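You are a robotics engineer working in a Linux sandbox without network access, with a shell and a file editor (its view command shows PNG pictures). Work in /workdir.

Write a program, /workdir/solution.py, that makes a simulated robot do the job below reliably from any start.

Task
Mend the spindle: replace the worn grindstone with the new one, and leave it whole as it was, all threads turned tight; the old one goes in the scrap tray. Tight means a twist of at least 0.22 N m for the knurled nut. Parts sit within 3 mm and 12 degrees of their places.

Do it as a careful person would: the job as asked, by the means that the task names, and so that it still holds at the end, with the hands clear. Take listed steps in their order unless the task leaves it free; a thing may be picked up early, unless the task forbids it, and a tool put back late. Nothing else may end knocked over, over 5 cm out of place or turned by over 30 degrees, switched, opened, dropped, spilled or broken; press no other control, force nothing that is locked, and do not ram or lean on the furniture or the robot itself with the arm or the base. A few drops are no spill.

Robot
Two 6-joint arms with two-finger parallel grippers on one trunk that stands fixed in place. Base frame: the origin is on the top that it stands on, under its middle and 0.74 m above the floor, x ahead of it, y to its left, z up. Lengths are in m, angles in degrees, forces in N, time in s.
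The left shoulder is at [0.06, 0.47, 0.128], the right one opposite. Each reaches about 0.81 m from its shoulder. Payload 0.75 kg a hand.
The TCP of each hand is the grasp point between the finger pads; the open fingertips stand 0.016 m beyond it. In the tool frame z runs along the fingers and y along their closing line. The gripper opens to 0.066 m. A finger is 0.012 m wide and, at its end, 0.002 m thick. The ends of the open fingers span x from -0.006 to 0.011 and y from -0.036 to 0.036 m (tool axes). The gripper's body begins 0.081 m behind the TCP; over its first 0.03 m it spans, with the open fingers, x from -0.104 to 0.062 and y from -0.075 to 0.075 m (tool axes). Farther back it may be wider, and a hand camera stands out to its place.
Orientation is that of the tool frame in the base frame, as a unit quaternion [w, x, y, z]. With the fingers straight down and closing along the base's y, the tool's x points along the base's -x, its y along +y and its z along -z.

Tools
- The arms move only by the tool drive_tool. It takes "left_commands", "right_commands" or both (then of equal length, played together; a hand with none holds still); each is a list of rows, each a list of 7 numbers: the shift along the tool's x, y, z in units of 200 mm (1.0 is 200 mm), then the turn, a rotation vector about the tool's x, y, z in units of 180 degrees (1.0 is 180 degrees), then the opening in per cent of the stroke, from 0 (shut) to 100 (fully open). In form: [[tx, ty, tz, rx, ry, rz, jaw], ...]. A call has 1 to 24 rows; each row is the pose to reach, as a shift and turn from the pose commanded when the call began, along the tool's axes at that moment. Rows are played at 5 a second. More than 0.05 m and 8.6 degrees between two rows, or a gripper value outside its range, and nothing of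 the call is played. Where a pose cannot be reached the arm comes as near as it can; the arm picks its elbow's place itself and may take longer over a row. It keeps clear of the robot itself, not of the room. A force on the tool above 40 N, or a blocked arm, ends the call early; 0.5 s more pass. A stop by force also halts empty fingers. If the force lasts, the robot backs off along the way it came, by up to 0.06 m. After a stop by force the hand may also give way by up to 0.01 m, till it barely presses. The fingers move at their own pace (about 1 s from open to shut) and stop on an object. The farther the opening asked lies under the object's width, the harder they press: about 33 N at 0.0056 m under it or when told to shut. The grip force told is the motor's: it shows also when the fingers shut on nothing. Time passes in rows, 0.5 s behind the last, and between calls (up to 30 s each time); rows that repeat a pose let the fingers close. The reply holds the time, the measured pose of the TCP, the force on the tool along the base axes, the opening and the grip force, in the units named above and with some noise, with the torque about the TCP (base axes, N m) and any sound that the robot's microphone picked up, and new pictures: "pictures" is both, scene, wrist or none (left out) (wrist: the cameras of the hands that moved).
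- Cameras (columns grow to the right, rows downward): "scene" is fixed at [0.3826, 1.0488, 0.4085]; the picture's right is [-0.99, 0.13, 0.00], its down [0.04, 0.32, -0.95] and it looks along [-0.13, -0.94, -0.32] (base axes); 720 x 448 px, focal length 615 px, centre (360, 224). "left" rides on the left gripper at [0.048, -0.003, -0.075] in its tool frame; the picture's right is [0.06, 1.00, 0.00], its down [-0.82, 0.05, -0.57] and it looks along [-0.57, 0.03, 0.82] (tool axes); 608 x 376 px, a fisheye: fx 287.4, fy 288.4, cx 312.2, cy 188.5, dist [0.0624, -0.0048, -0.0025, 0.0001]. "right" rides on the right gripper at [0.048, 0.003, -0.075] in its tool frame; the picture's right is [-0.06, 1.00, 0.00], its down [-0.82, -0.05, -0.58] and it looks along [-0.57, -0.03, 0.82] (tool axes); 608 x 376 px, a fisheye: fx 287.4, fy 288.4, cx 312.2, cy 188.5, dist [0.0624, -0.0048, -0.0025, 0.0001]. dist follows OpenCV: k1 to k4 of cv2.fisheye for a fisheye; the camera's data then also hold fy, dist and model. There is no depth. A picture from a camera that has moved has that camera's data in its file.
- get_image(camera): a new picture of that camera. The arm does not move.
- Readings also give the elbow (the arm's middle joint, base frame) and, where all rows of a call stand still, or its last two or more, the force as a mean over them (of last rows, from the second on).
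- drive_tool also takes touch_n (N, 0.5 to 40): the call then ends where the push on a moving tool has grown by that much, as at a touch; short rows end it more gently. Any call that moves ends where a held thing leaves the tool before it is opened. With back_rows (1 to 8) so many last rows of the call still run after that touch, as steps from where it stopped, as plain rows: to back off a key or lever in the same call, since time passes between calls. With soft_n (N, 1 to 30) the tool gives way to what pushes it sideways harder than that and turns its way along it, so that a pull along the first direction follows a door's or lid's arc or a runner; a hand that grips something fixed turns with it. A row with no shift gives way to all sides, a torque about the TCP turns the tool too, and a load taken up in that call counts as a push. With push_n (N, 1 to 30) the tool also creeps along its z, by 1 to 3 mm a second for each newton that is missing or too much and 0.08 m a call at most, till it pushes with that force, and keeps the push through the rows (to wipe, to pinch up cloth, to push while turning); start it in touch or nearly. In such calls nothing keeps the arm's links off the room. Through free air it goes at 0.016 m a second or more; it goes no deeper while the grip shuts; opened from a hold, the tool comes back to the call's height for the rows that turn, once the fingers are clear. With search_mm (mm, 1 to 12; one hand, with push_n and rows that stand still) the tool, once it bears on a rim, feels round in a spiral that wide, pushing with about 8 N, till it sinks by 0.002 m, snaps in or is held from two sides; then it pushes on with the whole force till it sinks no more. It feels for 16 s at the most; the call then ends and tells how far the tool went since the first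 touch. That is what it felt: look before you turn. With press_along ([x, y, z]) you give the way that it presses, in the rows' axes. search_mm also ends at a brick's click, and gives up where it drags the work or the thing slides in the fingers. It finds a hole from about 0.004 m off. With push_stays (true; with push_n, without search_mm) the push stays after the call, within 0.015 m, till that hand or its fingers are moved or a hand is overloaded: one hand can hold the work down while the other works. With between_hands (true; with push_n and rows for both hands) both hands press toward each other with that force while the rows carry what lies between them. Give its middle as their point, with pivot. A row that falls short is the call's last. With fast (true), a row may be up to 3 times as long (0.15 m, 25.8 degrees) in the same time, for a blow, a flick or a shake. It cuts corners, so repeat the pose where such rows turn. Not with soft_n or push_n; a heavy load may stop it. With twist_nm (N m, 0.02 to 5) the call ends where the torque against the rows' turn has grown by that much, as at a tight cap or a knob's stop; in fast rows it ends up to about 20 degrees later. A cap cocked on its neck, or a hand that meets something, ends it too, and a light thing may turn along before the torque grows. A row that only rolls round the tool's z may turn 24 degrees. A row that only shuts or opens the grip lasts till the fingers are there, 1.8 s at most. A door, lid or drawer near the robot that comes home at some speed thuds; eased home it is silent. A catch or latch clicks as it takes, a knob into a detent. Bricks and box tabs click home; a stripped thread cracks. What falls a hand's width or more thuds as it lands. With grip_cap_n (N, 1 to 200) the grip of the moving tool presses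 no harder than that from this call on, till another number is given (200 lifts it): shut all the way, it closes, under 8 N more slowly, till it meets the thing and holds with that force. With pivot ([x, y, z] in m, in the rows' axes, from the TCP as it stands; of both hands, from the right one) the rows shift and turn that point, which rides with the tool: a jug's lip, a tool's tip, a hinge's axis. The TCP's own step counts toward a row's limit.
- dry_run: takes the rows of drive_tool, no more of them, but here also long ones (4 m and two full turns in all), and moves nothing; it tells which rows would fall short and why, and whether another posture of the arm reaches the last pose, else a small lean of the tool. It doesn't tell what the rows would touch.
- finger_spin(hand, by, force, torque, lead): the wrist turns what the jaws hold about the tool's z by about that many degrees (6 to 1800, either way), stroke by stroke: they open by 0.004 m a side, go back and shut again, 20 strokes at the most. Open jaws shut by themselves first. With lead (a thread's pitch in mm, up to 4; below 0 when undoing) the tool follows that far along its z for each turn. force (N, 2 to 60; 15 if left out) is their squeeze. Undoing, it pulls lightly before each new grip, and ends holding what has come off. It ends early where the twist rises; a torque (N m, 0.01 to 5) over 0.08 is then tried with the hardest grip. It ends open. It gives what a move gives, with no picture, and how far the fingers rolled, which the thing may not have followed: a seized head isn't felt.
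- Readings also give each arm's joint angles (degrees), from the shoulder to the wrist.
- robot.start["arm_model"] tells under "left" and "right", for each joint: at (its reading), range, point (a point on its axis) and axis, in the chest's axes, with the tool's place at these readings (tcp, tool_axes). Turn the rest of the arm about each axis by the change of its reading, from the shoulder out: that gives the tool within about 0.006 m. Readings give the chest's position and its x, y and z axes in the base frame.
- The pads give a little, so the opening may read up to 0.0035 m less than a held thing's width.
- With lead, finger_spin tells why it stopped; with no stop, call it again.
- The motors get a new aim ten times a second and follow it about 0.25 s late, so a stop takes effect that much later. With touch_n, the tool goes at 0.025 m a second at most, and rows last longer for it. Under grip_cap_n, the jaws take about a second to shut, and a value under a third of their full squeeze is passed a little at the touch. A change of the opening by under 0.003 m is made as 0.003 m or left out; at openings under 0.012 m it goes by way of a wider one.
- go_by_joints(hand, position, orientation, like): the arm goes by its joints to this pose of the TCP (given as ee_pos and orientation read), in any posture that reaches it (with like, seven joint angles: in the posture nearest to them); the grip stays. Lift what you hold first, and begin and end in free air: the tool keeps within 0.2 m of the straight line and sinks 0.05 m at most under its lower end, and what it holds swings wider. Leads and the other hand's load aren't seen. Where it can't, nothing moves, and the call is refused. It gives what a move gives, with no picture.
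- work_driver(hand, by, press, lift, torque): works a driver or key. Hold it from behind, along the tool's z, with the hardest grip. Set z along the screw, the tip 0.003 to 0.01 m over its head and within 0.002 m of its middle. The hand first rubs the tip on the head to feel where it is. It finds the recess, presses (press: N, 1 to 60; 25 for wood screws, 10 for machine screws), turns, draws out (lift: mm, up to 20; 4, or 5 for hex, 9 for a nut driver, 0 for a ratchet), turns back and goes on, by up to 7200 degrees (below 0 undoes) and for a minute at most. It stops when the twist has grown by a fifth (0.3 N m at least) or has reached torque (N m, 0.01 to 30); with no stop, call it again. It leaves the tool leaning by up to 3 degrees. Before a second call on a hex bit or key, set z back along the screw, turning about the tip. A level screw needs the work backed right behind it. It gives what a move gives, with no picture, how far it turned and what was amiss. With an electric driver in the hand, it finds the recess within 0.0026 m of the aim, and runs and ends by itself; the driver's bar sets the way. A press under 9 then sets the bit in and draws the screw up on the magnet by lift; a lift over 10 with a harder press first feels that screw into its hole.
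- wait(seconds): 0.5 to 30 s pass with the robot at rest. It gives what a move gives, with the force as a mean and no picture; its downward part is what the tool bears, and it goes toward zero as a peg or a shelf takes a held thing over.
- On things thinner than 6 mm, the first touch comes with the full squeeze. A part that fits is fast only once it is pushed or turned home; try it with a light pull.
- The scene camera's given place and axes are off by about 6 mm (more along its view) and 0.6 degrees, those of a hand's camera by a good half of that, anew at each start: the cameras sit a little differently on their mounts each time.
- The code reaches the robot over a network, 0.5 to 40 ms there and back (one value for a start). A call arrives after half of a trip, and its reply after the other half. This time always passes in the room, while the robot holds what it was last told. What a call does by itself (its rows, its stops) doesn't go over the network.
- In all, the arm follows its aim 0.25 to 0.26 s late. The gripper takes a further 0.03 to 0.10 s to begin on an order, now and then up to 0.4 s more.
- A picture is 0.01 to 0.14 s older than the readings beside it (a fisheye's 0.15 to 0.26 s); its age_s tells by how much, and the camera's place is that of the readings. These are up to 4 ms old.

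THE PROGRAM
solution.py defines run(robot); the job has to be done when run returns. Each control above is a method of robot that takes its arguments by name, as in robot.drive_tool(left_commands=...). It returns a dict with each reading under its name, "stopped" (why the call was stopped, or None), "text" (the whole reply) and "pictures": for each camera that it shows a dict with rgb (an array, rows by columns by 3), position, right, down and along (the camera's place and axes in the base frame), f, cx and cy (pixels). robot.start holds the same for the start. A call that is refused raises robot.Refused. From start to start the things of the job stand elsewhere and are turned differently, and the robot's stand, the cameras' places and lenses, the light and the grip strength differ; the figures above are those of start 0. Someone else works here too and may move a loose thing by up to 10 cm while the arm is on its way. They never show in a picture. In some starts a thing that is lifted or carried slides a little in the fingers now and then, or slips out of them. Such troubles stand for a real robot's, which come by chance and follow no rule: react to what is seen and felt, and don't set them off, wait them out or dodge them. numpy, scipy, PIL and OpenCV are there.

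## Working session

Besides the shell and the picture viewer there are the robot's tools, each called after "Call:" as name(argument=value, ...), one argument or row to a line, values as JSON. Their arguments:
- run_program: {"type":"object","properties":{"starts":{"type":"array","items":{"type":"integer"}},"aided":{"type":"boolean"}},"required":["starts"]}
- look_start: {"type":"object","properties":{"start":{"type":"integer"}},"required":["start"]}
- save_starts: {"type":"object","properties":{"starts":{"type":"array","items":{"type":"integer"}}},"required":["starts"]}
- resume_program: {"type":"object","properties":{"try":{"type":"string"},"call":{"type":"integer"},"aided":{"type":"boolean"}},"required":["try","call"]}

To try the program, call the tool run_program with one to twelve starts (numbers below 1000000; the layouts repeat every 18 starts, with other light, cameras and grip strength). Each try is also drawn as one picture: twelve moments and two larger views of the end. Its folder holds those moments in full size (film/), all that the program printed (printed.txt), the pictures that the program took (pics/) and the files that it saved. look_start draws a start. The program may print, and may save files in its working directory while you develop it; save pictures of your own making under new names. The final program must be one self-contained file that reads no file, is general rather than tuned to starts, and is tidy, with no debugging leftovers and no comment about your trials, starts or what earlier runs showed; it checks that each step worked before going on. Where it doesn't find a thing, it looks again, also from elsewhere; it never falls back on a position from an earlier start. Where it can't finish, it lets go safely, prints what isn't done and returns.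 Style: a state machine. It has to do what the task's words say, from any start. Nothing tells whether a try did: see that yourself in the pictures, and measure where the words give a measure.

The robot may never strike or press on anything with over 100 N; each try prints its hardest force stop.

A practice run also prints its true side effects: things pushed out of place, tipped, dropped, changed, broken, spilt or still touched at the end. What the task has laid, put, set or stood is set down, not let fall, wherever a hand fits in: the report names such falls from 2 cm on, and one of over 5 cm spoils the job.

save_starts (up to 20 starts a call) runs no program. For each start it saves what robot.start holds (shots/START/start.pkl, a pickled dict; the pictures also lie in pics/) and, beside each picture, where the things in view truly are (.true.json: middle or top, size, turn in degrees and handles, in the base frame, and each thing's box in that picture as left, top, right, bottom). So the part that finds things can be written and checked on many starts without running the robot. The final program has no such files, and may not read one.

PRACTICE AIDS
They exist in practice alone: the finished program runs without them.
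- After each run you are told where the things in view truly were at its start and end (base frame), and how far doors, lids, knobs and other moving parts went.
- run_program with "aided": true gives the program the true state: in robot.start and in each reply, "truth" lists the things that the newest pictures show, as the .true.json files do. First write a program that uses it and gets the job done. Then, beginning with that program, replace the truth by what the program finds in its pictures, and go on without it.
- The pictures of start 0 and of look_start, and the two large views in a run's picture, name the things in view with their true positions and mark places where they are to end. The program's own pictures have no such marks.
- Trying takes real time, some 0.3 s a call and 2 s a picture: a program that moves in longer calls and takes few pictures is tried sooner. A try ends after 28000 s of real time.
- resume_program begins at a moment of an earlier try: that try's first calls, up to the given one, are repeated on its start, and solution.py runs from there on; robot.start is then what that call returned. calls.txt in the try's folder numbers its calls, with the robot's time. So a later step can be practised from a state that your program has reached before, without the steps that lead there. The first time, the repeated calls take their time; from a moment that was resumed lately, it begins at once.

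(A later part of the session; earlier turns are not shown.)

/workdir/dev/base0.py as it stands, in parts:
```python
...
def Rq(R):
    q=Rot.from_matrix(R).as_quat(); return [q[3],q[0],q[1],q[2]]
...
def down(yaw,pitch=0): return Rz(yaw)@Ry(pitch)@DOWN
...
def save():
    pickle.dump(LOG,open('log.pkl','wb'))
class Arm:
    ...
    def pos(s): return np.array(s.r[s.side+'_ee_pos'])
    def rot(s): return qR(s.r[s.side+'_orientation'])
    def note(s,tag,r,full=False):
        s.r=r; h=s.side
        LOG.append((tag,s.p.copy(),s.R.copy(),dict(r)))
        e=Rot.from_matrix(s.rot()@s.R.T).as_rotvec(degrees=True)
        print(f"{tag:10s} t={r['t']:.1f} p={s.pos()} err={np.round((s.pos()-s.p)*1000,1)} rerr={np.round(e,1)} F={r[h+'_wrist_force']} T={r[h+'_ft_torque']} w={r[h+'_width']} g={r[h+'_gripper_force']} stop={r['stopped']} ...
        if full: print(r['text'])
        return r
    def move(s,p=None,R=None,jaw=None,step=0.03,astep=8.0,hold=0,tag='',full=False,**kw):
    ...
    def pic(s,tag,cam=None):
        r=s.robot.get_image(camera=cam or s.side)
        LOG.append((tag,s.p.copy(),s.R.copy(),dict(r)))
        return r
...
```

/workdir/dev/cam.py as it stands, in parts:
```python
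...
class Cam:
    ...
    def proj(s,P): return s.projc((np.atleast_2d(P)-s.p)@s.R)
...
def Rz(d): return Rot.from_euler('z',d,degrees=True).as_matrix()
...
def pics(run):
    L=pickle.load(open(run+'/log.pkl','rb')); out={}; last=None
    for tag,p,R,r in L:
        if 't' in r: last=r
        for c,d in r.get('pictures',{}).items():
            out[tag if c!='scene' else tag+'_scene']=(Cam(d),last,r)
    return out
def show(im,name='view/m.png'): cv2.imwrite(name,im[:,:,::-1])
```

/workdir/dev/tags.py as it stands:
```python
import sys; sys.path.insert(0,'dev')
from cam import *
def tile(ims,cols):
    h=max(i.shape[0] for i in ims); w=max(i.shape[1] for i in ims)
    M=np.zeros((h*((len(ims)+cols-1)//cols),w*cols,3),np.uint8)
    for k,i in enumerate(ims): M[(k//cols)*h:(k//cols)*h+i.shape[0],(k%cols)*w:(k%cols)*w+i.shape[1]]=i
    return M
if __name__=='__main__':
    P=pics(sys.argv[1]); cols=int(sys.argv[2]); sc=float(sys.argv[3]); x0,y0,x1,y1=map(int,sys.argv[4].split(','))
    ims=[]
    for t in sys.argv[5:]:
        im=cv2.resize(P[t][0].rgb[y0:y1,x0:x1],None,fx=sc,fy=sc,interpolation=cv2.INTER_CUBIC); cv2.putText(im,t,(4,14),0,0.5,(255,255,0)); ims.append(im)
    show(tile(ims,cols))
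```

Call:
run_program(
  starts=[3,4],
  aided=true,
)

```text
start 3: the program ran to its end; ended at 0 s after 8 calls; force stops 0; side effects: none; picture: runs/008_start3/film.png
truly, at the start (base frame, m): new grindstone middle [0.183, 0.276, 0.013], turned -14.0 degrees; clamp flange middle [0.15, 0.0, 0.093], turned 90.0 degrees; knurled nut middle [0.15, 0.0, 0.107], turned 90.0 degrees; wheel guard middle [0.15, 0.0, 0.08], turned 90.0 degrees; worn grindstone middle [0.15, 0.0, 0.074], turned 90.0 degrees; scrap tray top [0.16, -0.3, 0.004], turned 90.0 degrees; scrap tray middle [0.16, -0.3, 0.011], turned 90.0 degrees
truly, at the end (base frame, m): new grindstone middle [0.183, 0.276, 0.013], turned -14.0 degrees; clamp flange middle [0.15, 0.0, 0.093], turned 90.0 degrees; knurled nut middle [0.15, 0.0, 0.107], turned 90.0 degrees; wheel guard middle [0.15, 0.0, 0.08], turned 90.0 degrees; worn grindstone middle [0.15, 0.0, 0.074], turned 90.0 degrees; scrap tray top [0.16, -0.3, 0.004], turned 90.0 degrees; scrap tray middle [0.16, -0.3, 0.011], turned 90.0 degrees
left 0.2 0.12 left hand would fall short: row 3 (row 3: the arm would meet the robot's body; short by 0.075 m and 0.0 degrees; no clear posture reaches the last pos
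left 0.1 0.12 left hand would fall short: row 3 (row 3: the arm would meet the robot's body; short by 0.099 m and 0.0 degrees; no clear posture reaches the last pos
left 0.0 0.12 left hand would fall short: row 3 (row 3: the arm would meet the robot's body; short by 0.124 m and 0.0 degrees; no clear posture reaches the last pos
left 0.0 0.02 left hand would fall short: row 3 (row 3: the arm would meet the robot's body; short by 0.121 m and 0.0 degrees; no clear posture reaches the last pos
right 0.2 0.12 right hand would fall short: row 3 (row 3: the arm would meet the robot's body; short by 0.074 m and 0.0 degrees; no clear posture reaches the last po
right 0.1 0.12 right hand would fall short: row 3 (row 3: the arm would meet the robot's body; short by 0.098 m and 0.0 degrees; no clear posture reaches the last po
right 0.0 0.12 right hand would fall short: row 3 (row 3: the arm would meet the robot's body; short by 0.122 m and 0.0 degrees; no clear posture reaches the last po
right 0.0 0.02 right hand would fall short: row 3 (row 3: the arm would meet the robot's body; short by 0.122 m and 0.0 degrees; no clear posture reaches the last po

start 4: the program ran to its end; ended at 0 s after 8 calls; force stops 0; side effects: none; picture: runs/008_start4/film.png
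truly, at the start (base frame, m): new grindstone middle [0.169, 0.275, 0.013], turned -93.0 degrees; clamp flange middle [0.15, 0.1, 0.093], turned 90.0 degrees; wheel guard middle [0.15, 0.1, 0.08], turned 90.0 degrees; worn grindstone middle [0.15, 0.1, 0.074], turned 90.0 degrees; scrap tray top [0.16, -0.2, 0.004], turned 90.0 degrees; scrap tray middle [0.16, -0.2, 0.011], turned 90.0 degrees
truly, at the end (base frame, m): new grindstone middle [0.169, 0.275, 0.013], turned -93.0 degrees; clamp flange middle [0.15, 0.1, 0.093], turned 90.0 degrees; wheel guard middle [0.15, 0.1, 0.08], turned 90.0 degrees; worn grindstone middle [0.15, 0.1, 0.074], turned 90.0 degrees; scrap tray top [0.16, -0.2, 0.004], turned 90.0 degrees; scrap tray middle [0.16, -0.2, 0.011], turned 90.0 degrees
left 0.2 0.12 left hand would fall short: row 3 (row 3: the arm would meet the robot's body; short by 0.074 m and 0.0 degrees; no clear posture reaches the last pos
left 0.1 0.12 left hand would fall short: row 3 (row 3: the arm would meet the robot's body; short by 0.096 m and 0.0 degrees; no clear posture reaches the last pos
left 0.0 0.12 left hand would fall short: row 3 (row 3: the arm would meet the robot's body; short by 0.122 m and 0.0 degrees; no clear posture reaches the last pos
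left 0.0 0.02 left hand would fall short: row 3 (row 3: the arm would meet the robot's body; short by 0.12 m and 0.0 degrees; no clear posture reaches the last pose
right 0.2 0.12 right hand would fall short: row 3 (row 3: the arm would meet the robot's body; short by 0.073 m and 0.0 degrees; no clear posture reaches the last po
right 0.1 0.12 right hand would fall short: row 3 (row 3: the arm would meet the robot's body; short by 0.096 m and 0.0 degrees; no clear posture reaches the last po
right 0.0 0.12 right hand would fall short: row 3 (row 3: the arm would meet the robot's body; short by 0.121 m and 0.0 degrees; no clear posture reaches the last po
right 0.0 0.02 right hand would fall short: row 3 (row 3: the arm would meet the robot's body; short by 0.121 m and 0.0 degrees; no clear posture reaches the last po
```

```bash
cd /workdir
cat > dev/t2.py <<'EOF'
import sys; sys.path.insert(0,'dev')
from cam import *
P={}
for r in ('runs/002_start0','runs/003_start0','runs/006_start0'): P.update(pics(r))
S=np.array([0.2475,0.1768,0]); Rp=Rz(-135)
def blob(g,uv,rad):
    # darkest blob near uv
    s=rad*0.7
    dog=cv2.GaussianBlur(g,(0,0),s*2.2)-cv2.GaussianBlur(g,(0,0),s)
    return dog
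for t in ['p4','n1','n3','f1','w1','b1']:
    c=P[t][0]; g=c.rgb.astype(np.float32).mean(2)
    dog=blob(g,None,4)
    mx=(dog==cv2.dilate(dog,np.ones((9,9))))&(dog>25)
    ys,xs=np.nonzero(mx)
    out=[]
    for sx,sy in ((-1,-1),(1,-1),(-1,1),(1,1)):
        uv=c.proj(S+Rp@[sx*.066,sy*.051,.014])[0]
        d=np.hypot(xs-uv[0],ys-uv[1]); k=d.argmin(); out.append((np.round(uv),xs[k],ys[k],round(float(dog[ys[k],xs[k]]))))
    print(t,[(int(a[0]),int(a[1]),int(b),int(c_),d) for a,b,c_,d in out])
ims=[cv2.resize(P[t][0].rgb[y:y+h,x:x+w],None,fx=s,fy=s,interpolation=cv2.INTER_CUBIC) for t,x,y,w,h,s in (('b1',200,10,230,200,3),('b2',190,90,230,200,3),('clamp flange_high',200,0,230,200,3),('flift',200,40,230,200,3))]
show(np.vstack([np.hstack(ims[:2]),np.hstack(ims[2:])]))
EOF
python3 dev/t2.py
```

```text
p4 [(375, 85, 382, 82, 66), (239, 78, 246, 66, 60), (360, 174, 361, 170, 41), (244, 168, 245, 157, 50)]
n1 [(379, 91, 386, 89, 59), (235, 83, 242, 71, 58), (363, 184, 363, 180, 66), (241, 178, 241, 167, 56)]
n3 [(398, 56, 409, 55, 58), (220, 45, 230, 31, 54), (376, 171, 378, 169, 70), (229, 164, 231, 152, 55)]
f1 [(386, 70, 396, 68, 59), (220, 62, 229, 47, 55), (368, 178, 368, 174, 71), (229, 171, 230, 159, 57)]
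w1 [(392, 64, 401, 62, 60), (233, 54, 241, 41, 58), (373, 168, 374, 165, 70), (239, 160, 240, 149, 58)]
b1 [(386, 65, 395, 63, 53), (219, 56, 227, 42, 52), (367, 175, 368, 171, 65), (227, 168, 228, 155, 54)]
```

View /workdir/view/m.png

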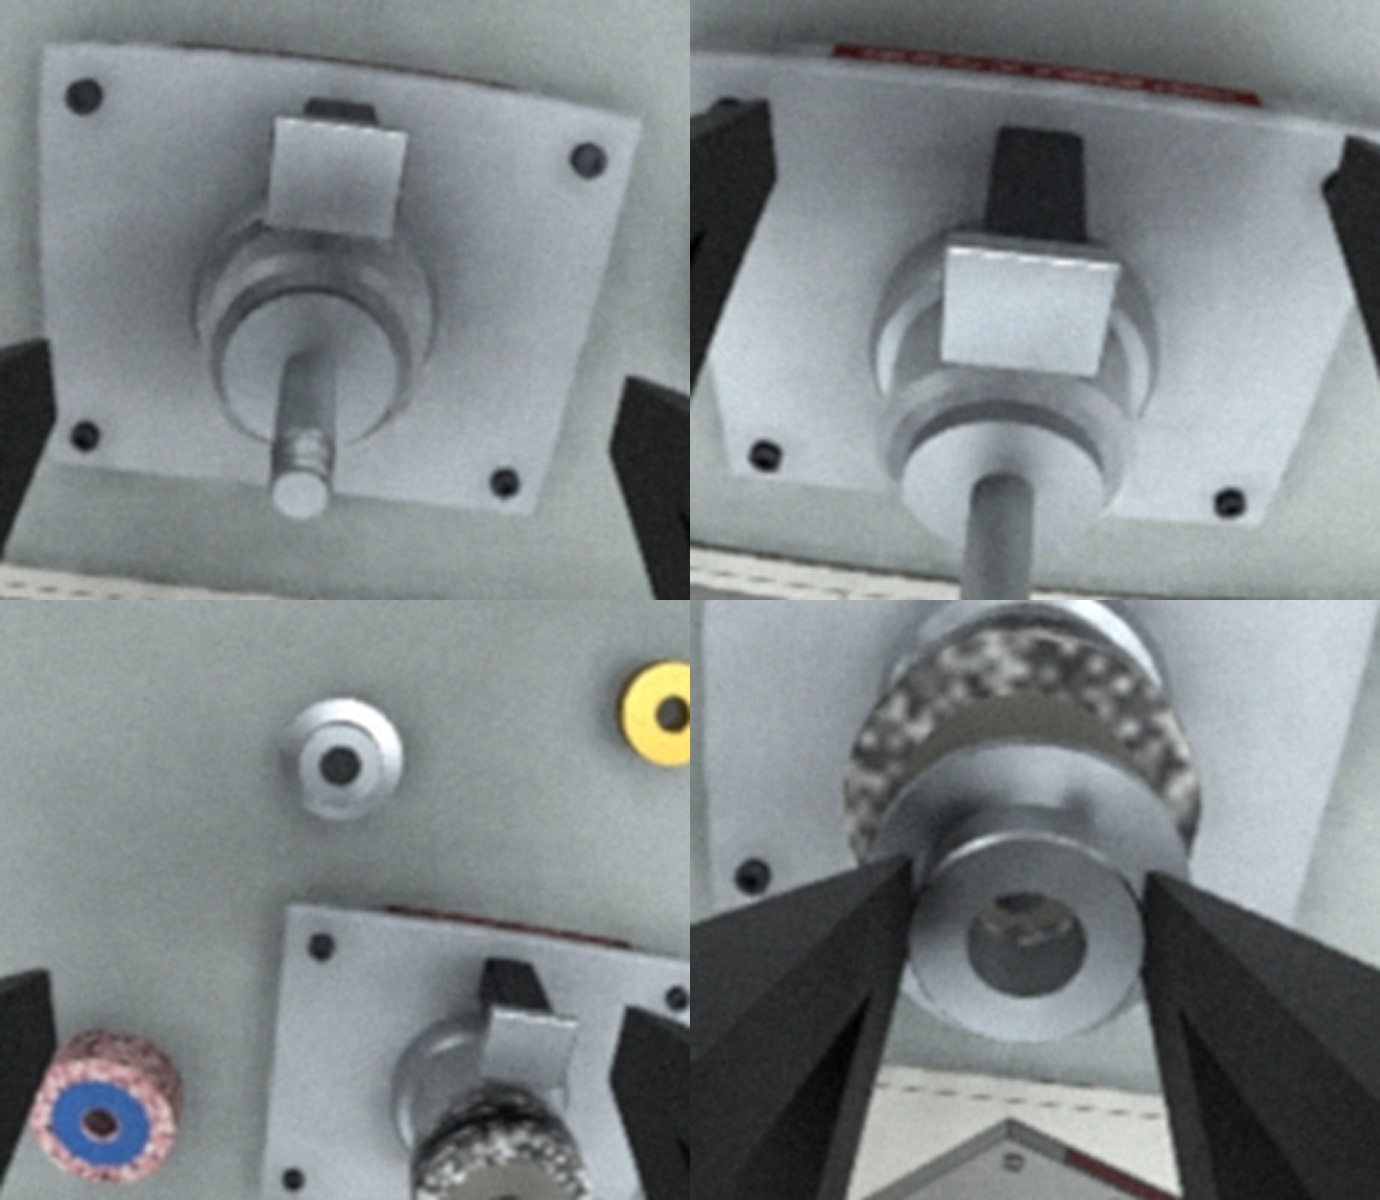

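```bash
cd /workdir && cat > dev/ba.py <<'EOF'
import sys; sys.path.insert(0,'dev')
from cam import *
from tags import tile
import copy
G=dict(sa=.066,sb=.051,sx=0,sy=0,sz=.0135,px0=-.078,px1=.078,py0=-.063,py1=.063,rx=.014,ry0=-.058,ry1=-.034,rz=.068,
       lidr=.038,lidz=.129,knobr=.013,nutr=.0167,nutb=.0065,stoner=.029,labr=.019,shr=.005,shz=.110,flr=.02,flz=.089,hubr=.0135,hubb=.007,lowr=.02)
def circle(r,z,n=48):
    a=np.arange(n)*2*np.pi/n
    return np.c_[r*np.cos(a),r*np.sin(a),np.full(n,z)],np.c_[-np.sin(a),np.cos(a),0*a]
def line(a,b,n):
    t=(np.arange(n)+.5)/n; a=np.array(a);b=np.array(b)
    return a+t[:,None]*(b-a),np.tile((b-a)/np.linalg.norm(b-a),(n,1))
def model(g,stage):
    F={}
    x0,x1,y0,y1=g['px0'],g['px1'],g['py0'],g['py1']; z=.012
    F['pS']=line([x0,y0,z],[x1,y0,z],30);F['pE']=line([x1,y0,z],[x1,y1,z],24);F['pN']=line([x1,y1,z],[x0,y1,z],30);F['pW']=line([x0,y1,z],[x0,y0,z],24)
    a,b,c,z=g['rx'],g['ry0'],g['ry1'],g['rz']
    F['rS']=line([-a,b,z],[a,b,z],10);F['rE']=line([a,b,z],[a,c,z],10);F['rN']=line([a,c,z],[-a,c,z],10);F['rW']=line([-a,c,z],[-a,b,z],10)
    if stage=='g': F['lid']=circle(g['lidr'],g['lidz']);F['knob']=circle(g['knobr'],.147,24)
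    if stage=='n': F['nut']=circle(g['nutr'],.114);F['nutb']=circle(g['nutb'],.114,16)
    if stage in 'nfw': F['stone']=circle(g['stoner'],.086)
    if stage=='w': F['lab']=circle(g['labr'],.086)
    if stage=='f': F['fl']=circle(g['flr'],g['flz']);F['hub']=circle(g['hubr'],.1,32)
    if stage in 'fwb': F['sh']=circle(g['shr'],g['shz'],20)
    if stage=='b': F['low']=circle(g['lowr'],.061)
    return F
def screws(g): return np.array([[g['sx']+i*g['sa'],g['sy']+j*g['sb'],g['sz']] for j in (-1,1) for i in (-1,1)])
def occl(stage):
    O=[(.027,.012,.055),(.006,.05,.108)]
    if stage=='g': O+=[(.038,.012,.129),(.013,.129,.147)]
    if stage in 'gnfw': O+=[(.029,.061,.086)]
    if stage in 'gnf': O+=[(.0135,.086,.1)]
    if stage in 'gn': O+=[(.017,.1,.114)]
    return O
def hidden(P,c,O,m=.001):
    h=np.zeros(len(P),bool); d=c-P
    for r,z0,z1 in O:
        t0=np.clip((z0-P[:,2])/d[:,2],0,1); t1=np.clip((z1-P[:,2])/d[:,2],0,1)
        t=np.clip(-(P[:,:2]*d[:,:2]).sum(1)/(d[:,:2]**2).sum(1),t0,t1)
        h|=(np.linalg.norm(P[:,:2]+t[:,None]*d[:,:2],axis=1)<r+m)&(P[:,2]<z1-.0015)
    return h
def samp(img,uv):
    s=uv.shape[:-1]; u=uv.reshape(-1,1,2).astype(np.float32) if uv.ndim==2 else uv.reshape(s[0],-1,2).astype(np.float32)
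    return cv2.remap(img,u[...,0],u[...,1],cv2.INTER_CUBIC,borderMode=cv2.BORDER_REPLICATE).reshape(*s,-1)
def edges(img,uv,n,L):
    t=np.arange(-L-1,L+1.01,.5); tn=np.c_[-n[:,1],n[:,0]]
    q=uv[:,None,None]+t[None,:,None,None]*n[:,None,None]+np.array([-1.5,0,1.5])[None,None,:,None]*tn[:,None,None]
    p=samp(img,q).mean(2); gr=np.linalg.norm(p[:,2:]-p[:,:-2],axis=2); t=t[1:-1]
    k=np.clip((gr*np.exp(-.5*(t/L)**2)).argmax(1),1,len(t)-2); i=np.arange(len(uv))
    a,b,c=gr[i,k-1],gr[i,k],gr[i,k+1]
    ok=(b>=a*.98)&(b>=c*.98)
    return t[k]+.5*np.clip(.5*(a-c)/np.minimum(a-2*b+c,-1e-6),-1,1),b*ok
def screw_centre(gray,uv,rad,reach):
    dog=cv2.GaussianBlur(gray,(0,0),rad*1.5)-cv2.GaussianBlur(gray,(0,0),rad*.7)
    mx=(dog==cv2.dilate(dog,np.ones((7,7))))&(dog>20); ys,xs=np.nonzero(mx)
    d=np.hypot(xs-uv[0],ys-uv[1]); k=d.argmin()
    if d[k]>reach: return None
    c=np.array([xs[k],ys[k]],float); a=np.arange(24)*np.pi/12; n=np.c_[np.cos(a),np.sin(a)]
    for it in range(3):
        t=np.arange(0,rad*1.4+3,.25); p=samp(gray,c+t[None,:,None]*n[:,None])[...,0]
        out=p[:,-4:].mean(1); lo=np.percentile(p[:,t<rad],30)
        if out.min()<lo+.6*(np.median(out)-lo) or not(rad+3<c[1]<376-rad-3): return None
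        mid=(out+lo)/2; k=len(t)-1-(p<mid[:,None])[:,::-1].argmax(1); k=np.minimum(k,len(t)-2); i=np.arange(24)
        r=t[k]+.25*np.clip((mid-p[i,k])/(p[i,k+1]-p[i,k]+1e-6),0,1)
        c=c+2*(r[:,None]*n).mean(0)
    return c
def posed(c0,x):
    c=copy.copy(c0); c.R=Rot.from_rotvec(x[:3]).as_matrix()@c0.R; c.p=c0.p+x[3:6]; return c
def toplate(c,S,yaw):
    c=copy.copy(c); c.R=Rz(-yaw)@c.R; c.p=Rz(-yaw)@(c.p-S); return c
def observe(c,g,stage,L,reach):
    img=cv2.GaussianBlur(c.rgb.astype(np.float32),(0,0),.8); gray=img.mean(2)
    dark=cv2.dilate(cv2.morphologyEx((gray<62).astype(np.uint8),cv2.MORPH_OPEN,np.ones((15,15))),np.ones((13,13)))
    obs={}; O=occl(stage)
    for k,(P,T) in model(g,stage).items():
        uv=c.proj(P); d=c.proj(P+T*1e-4)-uv; n=np.c_[d[:,1],-d[:,0]]/np.linalg.norm(d,axis=1)[:,None]
        ok=~hidden(P,c.p,O)&(uv[:,0]>5)&(uv[:,0]<602)&(uv[:,1]>5)&(uv[:,1]<370)
        if k[0] in 'pr': ok&=dark[np.clip(uv[:,1],0,375).astype(int),np.clip(uv[:,0],0,607).astype(int)]==0
        if k[0] in 'pr' and k[1] in 'SENW':
            out=np.cross(T[0],[0,0,1]); 
            if (c.p-P[0])@out>0.004: ok[:]=False
        t,s=edges(img,uv,n,L); ok&=s>2.5
        obs[k]=(np.nonzero(ok)[0],(uv+t[:,None]*n)[ok],n[ok],np.minimum(s[ok]/12,1)**.5)
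    sc=[]
    for i,P in enumerate(screws(g)):
        if hidden(P[None],c.p,O,.005)[0]: continue
        q=screw_centre(gray,c.proj(P)[0],.0045*c.fx/np.linalg.norm(P-c.p),reach)
        if q is not None: sc.append((i,q))
    return obs,sc
def resid(c,g,stage,obs,sc,F=None):
    F=F or model(g,stage); R=[]
    for k,(i,q,n,w) in obs.items():
        if len(i): R.append(((c.proj(F[k][0][i])-q)*n).sum(1)*w)
    S=screws(g)
    for i,q in sc: R.append(np.tile(c.proj(S[i])[0]-q,8))
    return np.concatenate(R) if R else np.zeros(0)
def draw(c,g,stage,obs,sc,s=3,box=(190,0,440,240)):
    im=cv2.resize(c.rgb,None,fx=s,fy=s,interpolation=cv2.INTER_CUBIC); F=model(g,stage)
    pt=lambda u:(int(round((u[0]+.5)*s-.5)),int(round((u[1]+.5)*s-.5)))
    for k,(i,q,n,w) in obs.items():
        for u in q: cv2.circle(im,pt(u),1,(255,0,0),-1)
        for u in c.proj(F[k][0])[i]: cv2.circle(im,pt(u),1,(0,255,0),-1)
    for u in c.proj(screws(g)): cv2.circle(im,pt(u),2,(0,255,0),-1)
    for i,u in sc: cv2.circle(im,pt(u),1,(255,0,0),-1)
    return im[box[1]*s:box[3]*s,box[0]*s:box[2]*s]
if __name__=='__main__':
    P={}
    for r in ('runs/002_start0','runs/003_start0','runs/006_start0'): P.update(pics(r))
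    S=np.array([0.24749,0.17678,0])
    V=[('p4','g'),('p1','g'),('p5','g'),('n1','n'),('n3','n'),('n4','n'),('f1','f'),('f3','f'),('w1','w'),('w3','w'),('b1','b'),('b3','b'),('b2','b')]
    C=[toplate(P[t][0],S,-135) for t,s in V]; X=np.zeros((len(V),6)); g=dict(G)
    for k,(t,s) in enumerate(V):
        for reach in (22,8):
            obs,sc=observe(posed(C[k],X[k]),g,s,3,reach)
            X[k]=least_squares(lambda x:np.r_[resid(posed(C[k],x),g,s,{},sc),(x[:3]-[0,0,-.05*0])*[60,60,10],x[3:]*100],X[k]).x
    free=[k for k in g if k not in('sz','stoner')]
    for it,L in enumerate((6,5,4,3,2,2)):
        Ob=[observe(posed(C[k],X[k]),g,s,L,6) for k,(t,s) in enumerate(V)]
        def f(v):
            gg=dict(g); gg.update(zip(free,v[:len(free)])); x=v[len(free):].reshape(-1,6); M={s:model(gg,s) for s in 'gnfwb'}
            return np.concatenate([resid(posed(C[k],x[k]),gg,s,*Ob[k],M[s]) for k,(t,s) in enumerate(V)]+[(v[:len(free)]-[G[k] for k in free])*100,(x[:,3:]*30).ravel()])
        r=least_squares(f,np.r_[[g[k] for k in free],X.ravel()],loss='cauchy',f_scale=max(.4,L/4),x_scale=1e-3,max_nfev=12)
        g.update(zip(free,r.x[:len(free)])); X=r.x[len(free):].reshape(-1,6); print(it,np.median(abs(r.fun)))
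    print({k:round(float(v)*1000,2) for k,v in g.items()})
    for k,(t,s) in enumerate(V): print(t,len(Ob[k][1]),np.round(np.degrees(X[k,:3]),2),np.round(X[k,3:]*1000,1),P[t][1]['left_ft_torque'],P[t][1]['left_wrist_force'])
    show(tile([draw(posed(C[k],X[k]),g,V[k][1],*Ob[k],s=2) for k in (0,4,5,6,7,9,10,11,12)],3))
    pickle.dump(g,open('dev/g.pkl','wb'))
EOF
time python3 dev/ba.py
```

```text
0 0.2186287448659953
1 0.16956446400049113
2 0.15978683390297568
3 0.1373406722142546
4 0.12238981998100147
5 0.12100008594555746
{'sa': 66.4, 'sb': 51.28, 'sx': 0.06, 'sy': 0.17, 'sz': 13.5, 'px0': -79.03, 'px1': 78.72, 'py0': -63.96, 'py1': 63.28, 'rx': 13.24, 'ry0': -57.9, 'ry1': -34.92, 'rz': 62.91, 'lidr': 37.37, 'lidz': 127.69, 'knobr': 12.89, 'nutr': 16.66, 'nutb': 4.85, 'stoner': 29.0, 'labr': 20.77, 'shr': 4.94, 'shz': 111.63, 'flr': 20.06, 'flz': 90.71, 'hubr': 13.53, 'hubb': 7.0, 'lowr': 20.01}
p4 3 [ 0.92 -0.92  3.53] [6.  3.3 1.7] [0.07, -0.04, -0.02] [2.8, -5.3, 3.1]
p1 3 [ 0.98 -1.    4.44] [1.5 0.5 1.9] [-0.15, -0.06, -0.03] [-2.4, 3.5, -5.8]
p5 1 [ 0.75 -0.92  3.68] [6.4 3.1 1.8] [0.21, 0.04, -0.03] [2.5, -2.8, 2.0]
n1 4 [ 1.43 -0.92  3.54] [6.  0.6 0.3] [0.12, 0.16, -0.01] [1.9, -3.4, 2.7]
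n3 4 [ 1.45 -0.88  3.57] [6.1 0.6 0.1] [-0.19, -0.09, 0.02] [-2.9, 3.4, -2.9]
n4 2 [ 1.28 -0.78  3.59] [5.9 2.1 0.1] [0.16, 0.12, 0.04] [-2.6, 5.2, -1.5]
f1 4 [ 1.31 -0.94  3.58] [5.7 1.9 0.3] [0.18, 0.05, 0.01] [-3.3, 3.7, -0.6]
f3 2 [ 1.25 -0.79  3.55] [6.1 2.3 0.4] [0.04, 0.02, -0.01] [0.4, -1.0, 0.2]
w1 4 [ 1.19 -0.95  3.56] [5.6 2.1 0.7] [0.19, 0.06, 0.01] [-0.2, 1.0, 1.8]
w3 2 [ 1.34 -0.83  3.54] [6.4 1.9 0.5] [0.16, 0.14, 0.02] [1.7, -0.9, 3.8]
b1 4 [ 1.36 -0.81  3.6 ] [6.  1.6 0.6] [0.24, 0.05, 0.01] [3.6, -5.4, 1.6]
b3 2 [ 1.3  -0.7   3.63] [6.  1.4 0. ] [0.04, -0.08, -0.04] [-3.1, 4.4, -1.4]
b2 2 [ 1.34 -0.85  3.68] [6.2 1.2 0.2] [0.19, 0.07, -0.04] [2.2, -4.7, 0.6]
real	1m7.323s
user	1m12.110s
sys	0m0.851s
```

View /workdir/view/m.png

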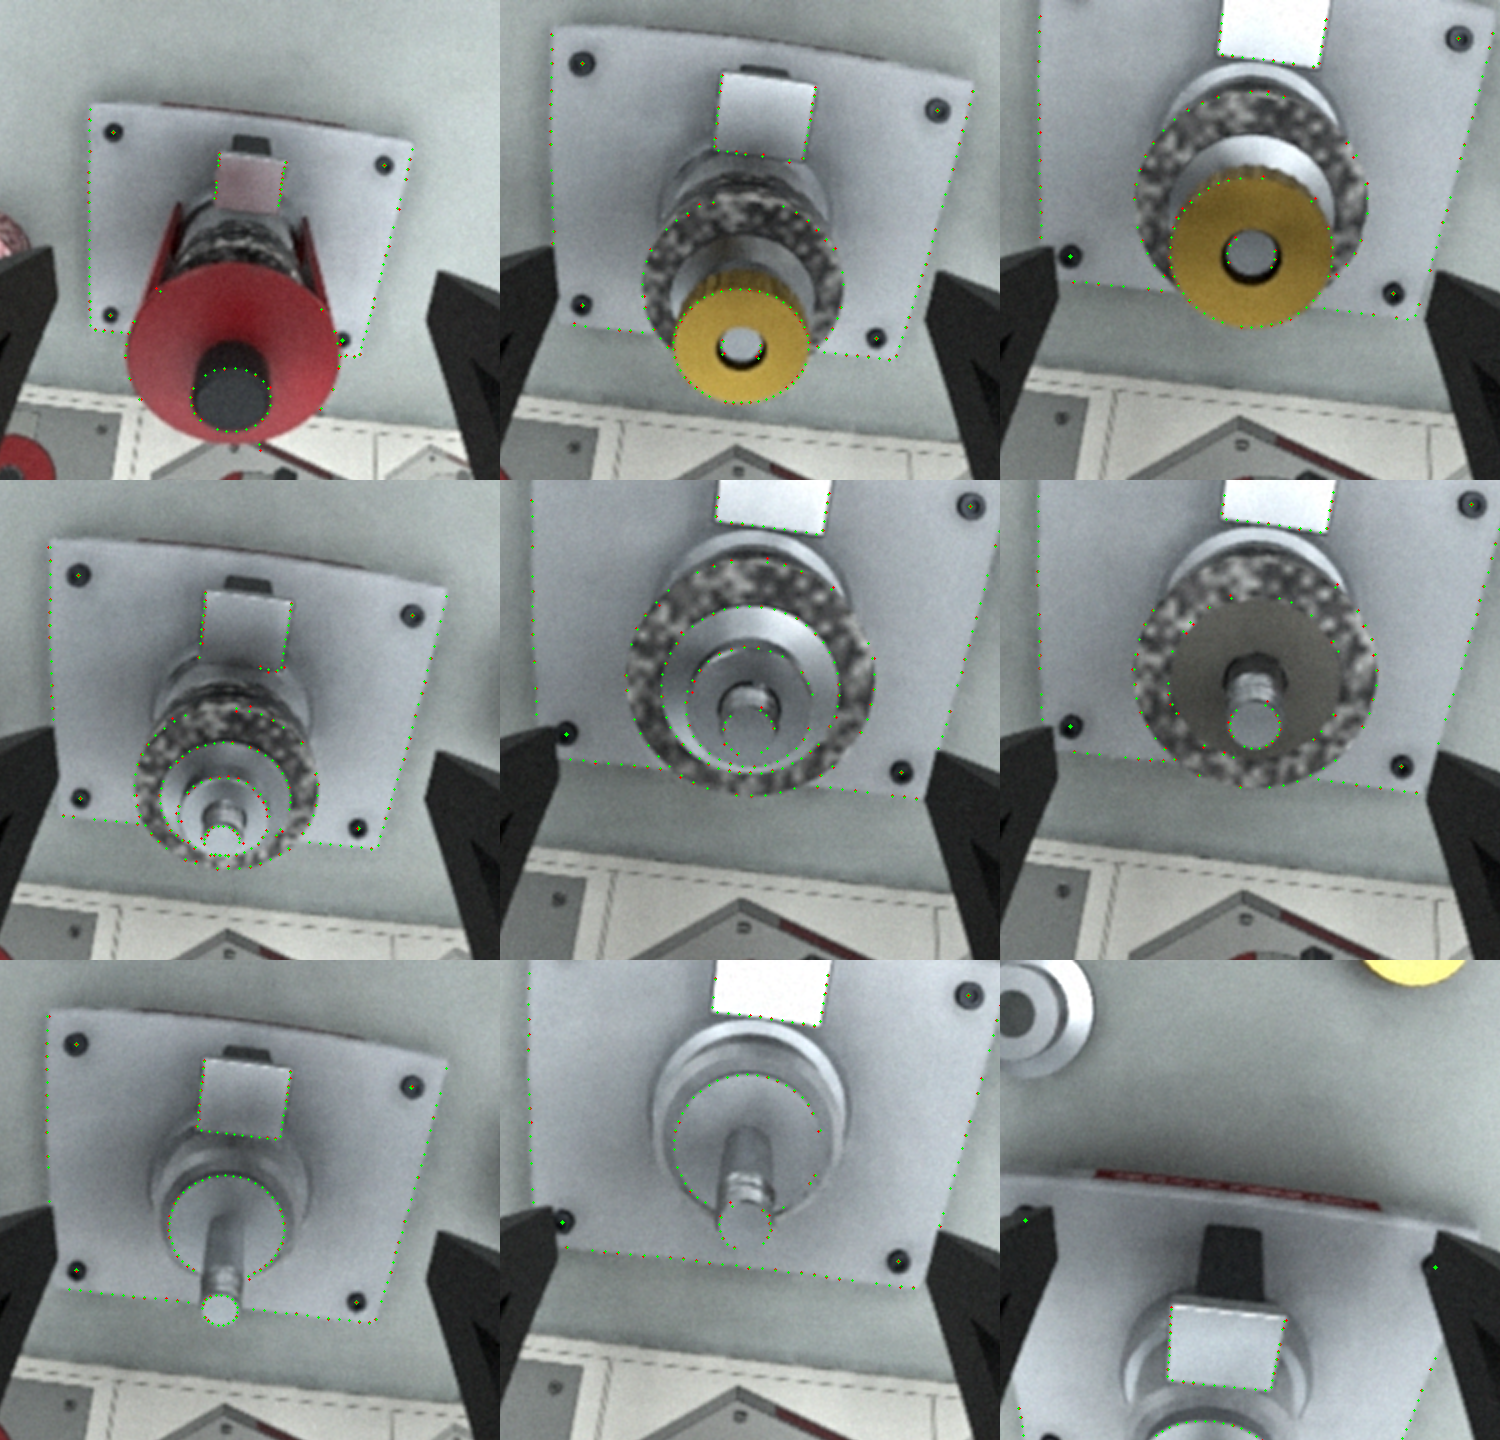

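```bash
cd /workdir
mkdir -p dev/src && cat > dev/kin.py <<'EOF'
UPPER, FORE, TOOL, BEND = np.hypot(0.06,0.3), 0.3, 0.2, np.arctan2(0.06,0.3)
def _rz(a):
    c,s=np.cos(a),np.sin(a); return np.array([[c,-s,0],[s,c,0],[0,0,1]])
def _ry(a):
    c,s=np.cos(a),np.sin(a); return np.array([[c,0,s],[0,1,0],[-s,0,c]])
def fk(sh,q):
    B=_rz(q[0]); e=sh+B@_ry(q[1]+BEND)[:,2]*UPPER; F=B@_ry(q[1]+q[2]); w=e+F[:,2]*FORE
    R=F@_rz(q[3])@_ry(q[4])@_rz(q[5]); return w+R[:,2]*TOOL,R
def ik(sh,p,R):
    w=p-R[:,2]*TOOL-sh; r=np.hypot(w[0],w[1]); d=np.hypot(r,w[2]); a=np.arctan2(w[1],w[0])
    k=np.arccos(np.clip((d*d-UPPER**2-FORE**2)/(2*UPPER*FORE),-1,1))
    up=np.arctan2(r,w[2])-np.arctan2(FORE*np.sin(k),UPPER+FORE*np.cos(k))
    W=(_rz(a)@_ry(up+k)).T@R
    return np.array([a,up-BEND,k+BEND,np.arctan2(W[1,2],W[0,2]),np.arccos(W[2,2]),np.arctan2(W[2,1],-W[2,0])])
EOF
cat > dev/e8.py <<'EOF'
def run(robot):
    A={s:Arm(robot,s) for s in ('left','right')}
    for side,sg in (('left',1),('right',-1)):
        a=A[side]; a.move([a.p[0],a.p[1],max(a.p[2],0.30)],tag='up'); a.move([0.3,sg*0.42,0.325],down(0),tag='home')
    for side,sg in (('left',1),('right',-1)):
        a=A[side]; sh=np.array([0.06,sg*0.47,0.128])
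        for k,(p,yaw,pitch) in enumerate((([0.30,0.30,0.32],0,-20),([0.27,0.25,0.32],-20,0),([0.15,0.2,0.32],-15,18))):
            p=np.array(p)*[1,sg,1]; R=down(yaw*sg,pitch)
            a.move(p,R,hold=1,tag=side+str(k),pictures='wrist')
            print('    ',np.round(np.degrees(ik(sh,a.pos(),a.rot())),1),a.r[side+'_joint angles'],[l for l in a.r['text'].split('\n') if 'reach' in l])
        if FRICTION and side=='left':
            p=np.array([0.33,0.40,0.22]); R=down(-20)
            a.move([0.3,0.35,0.32],R)
            r=robot.go_by_joints(hand=side,position=list(p),orientation=[float(v) for v in Rq(R)]); a.p,a.R=p,R; a.note('sync',r)
            rng=np.random.default_rng(0); q0=ik(sh,p,R)
            for k in range(10):
                q=q0+np.radians([3,3,3,5,5,5])*(1 if k%2 else -1)*(rng.choice([-1,1],6) if k>3 else 1)
                a.move(*fk(sh,q),hold=1,tag='fr')
                print('   LAG',np.round(np.degrees(q-q0)),np.round(np.degrees(q-ik(sh,a.pos(),a.rot())),2))
            a.move([0.3,0.40,0.32],R)
        a.move([0.3,sg*0.45,0.325],down(0),tag='home')
    a.pic('end','scene')
    save()
EOF
(cat dev/base0.py dev/kin.py; echo "FRICTION=True"; cat dev/e8.py) > solution.py
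```

```text
(no output)
```

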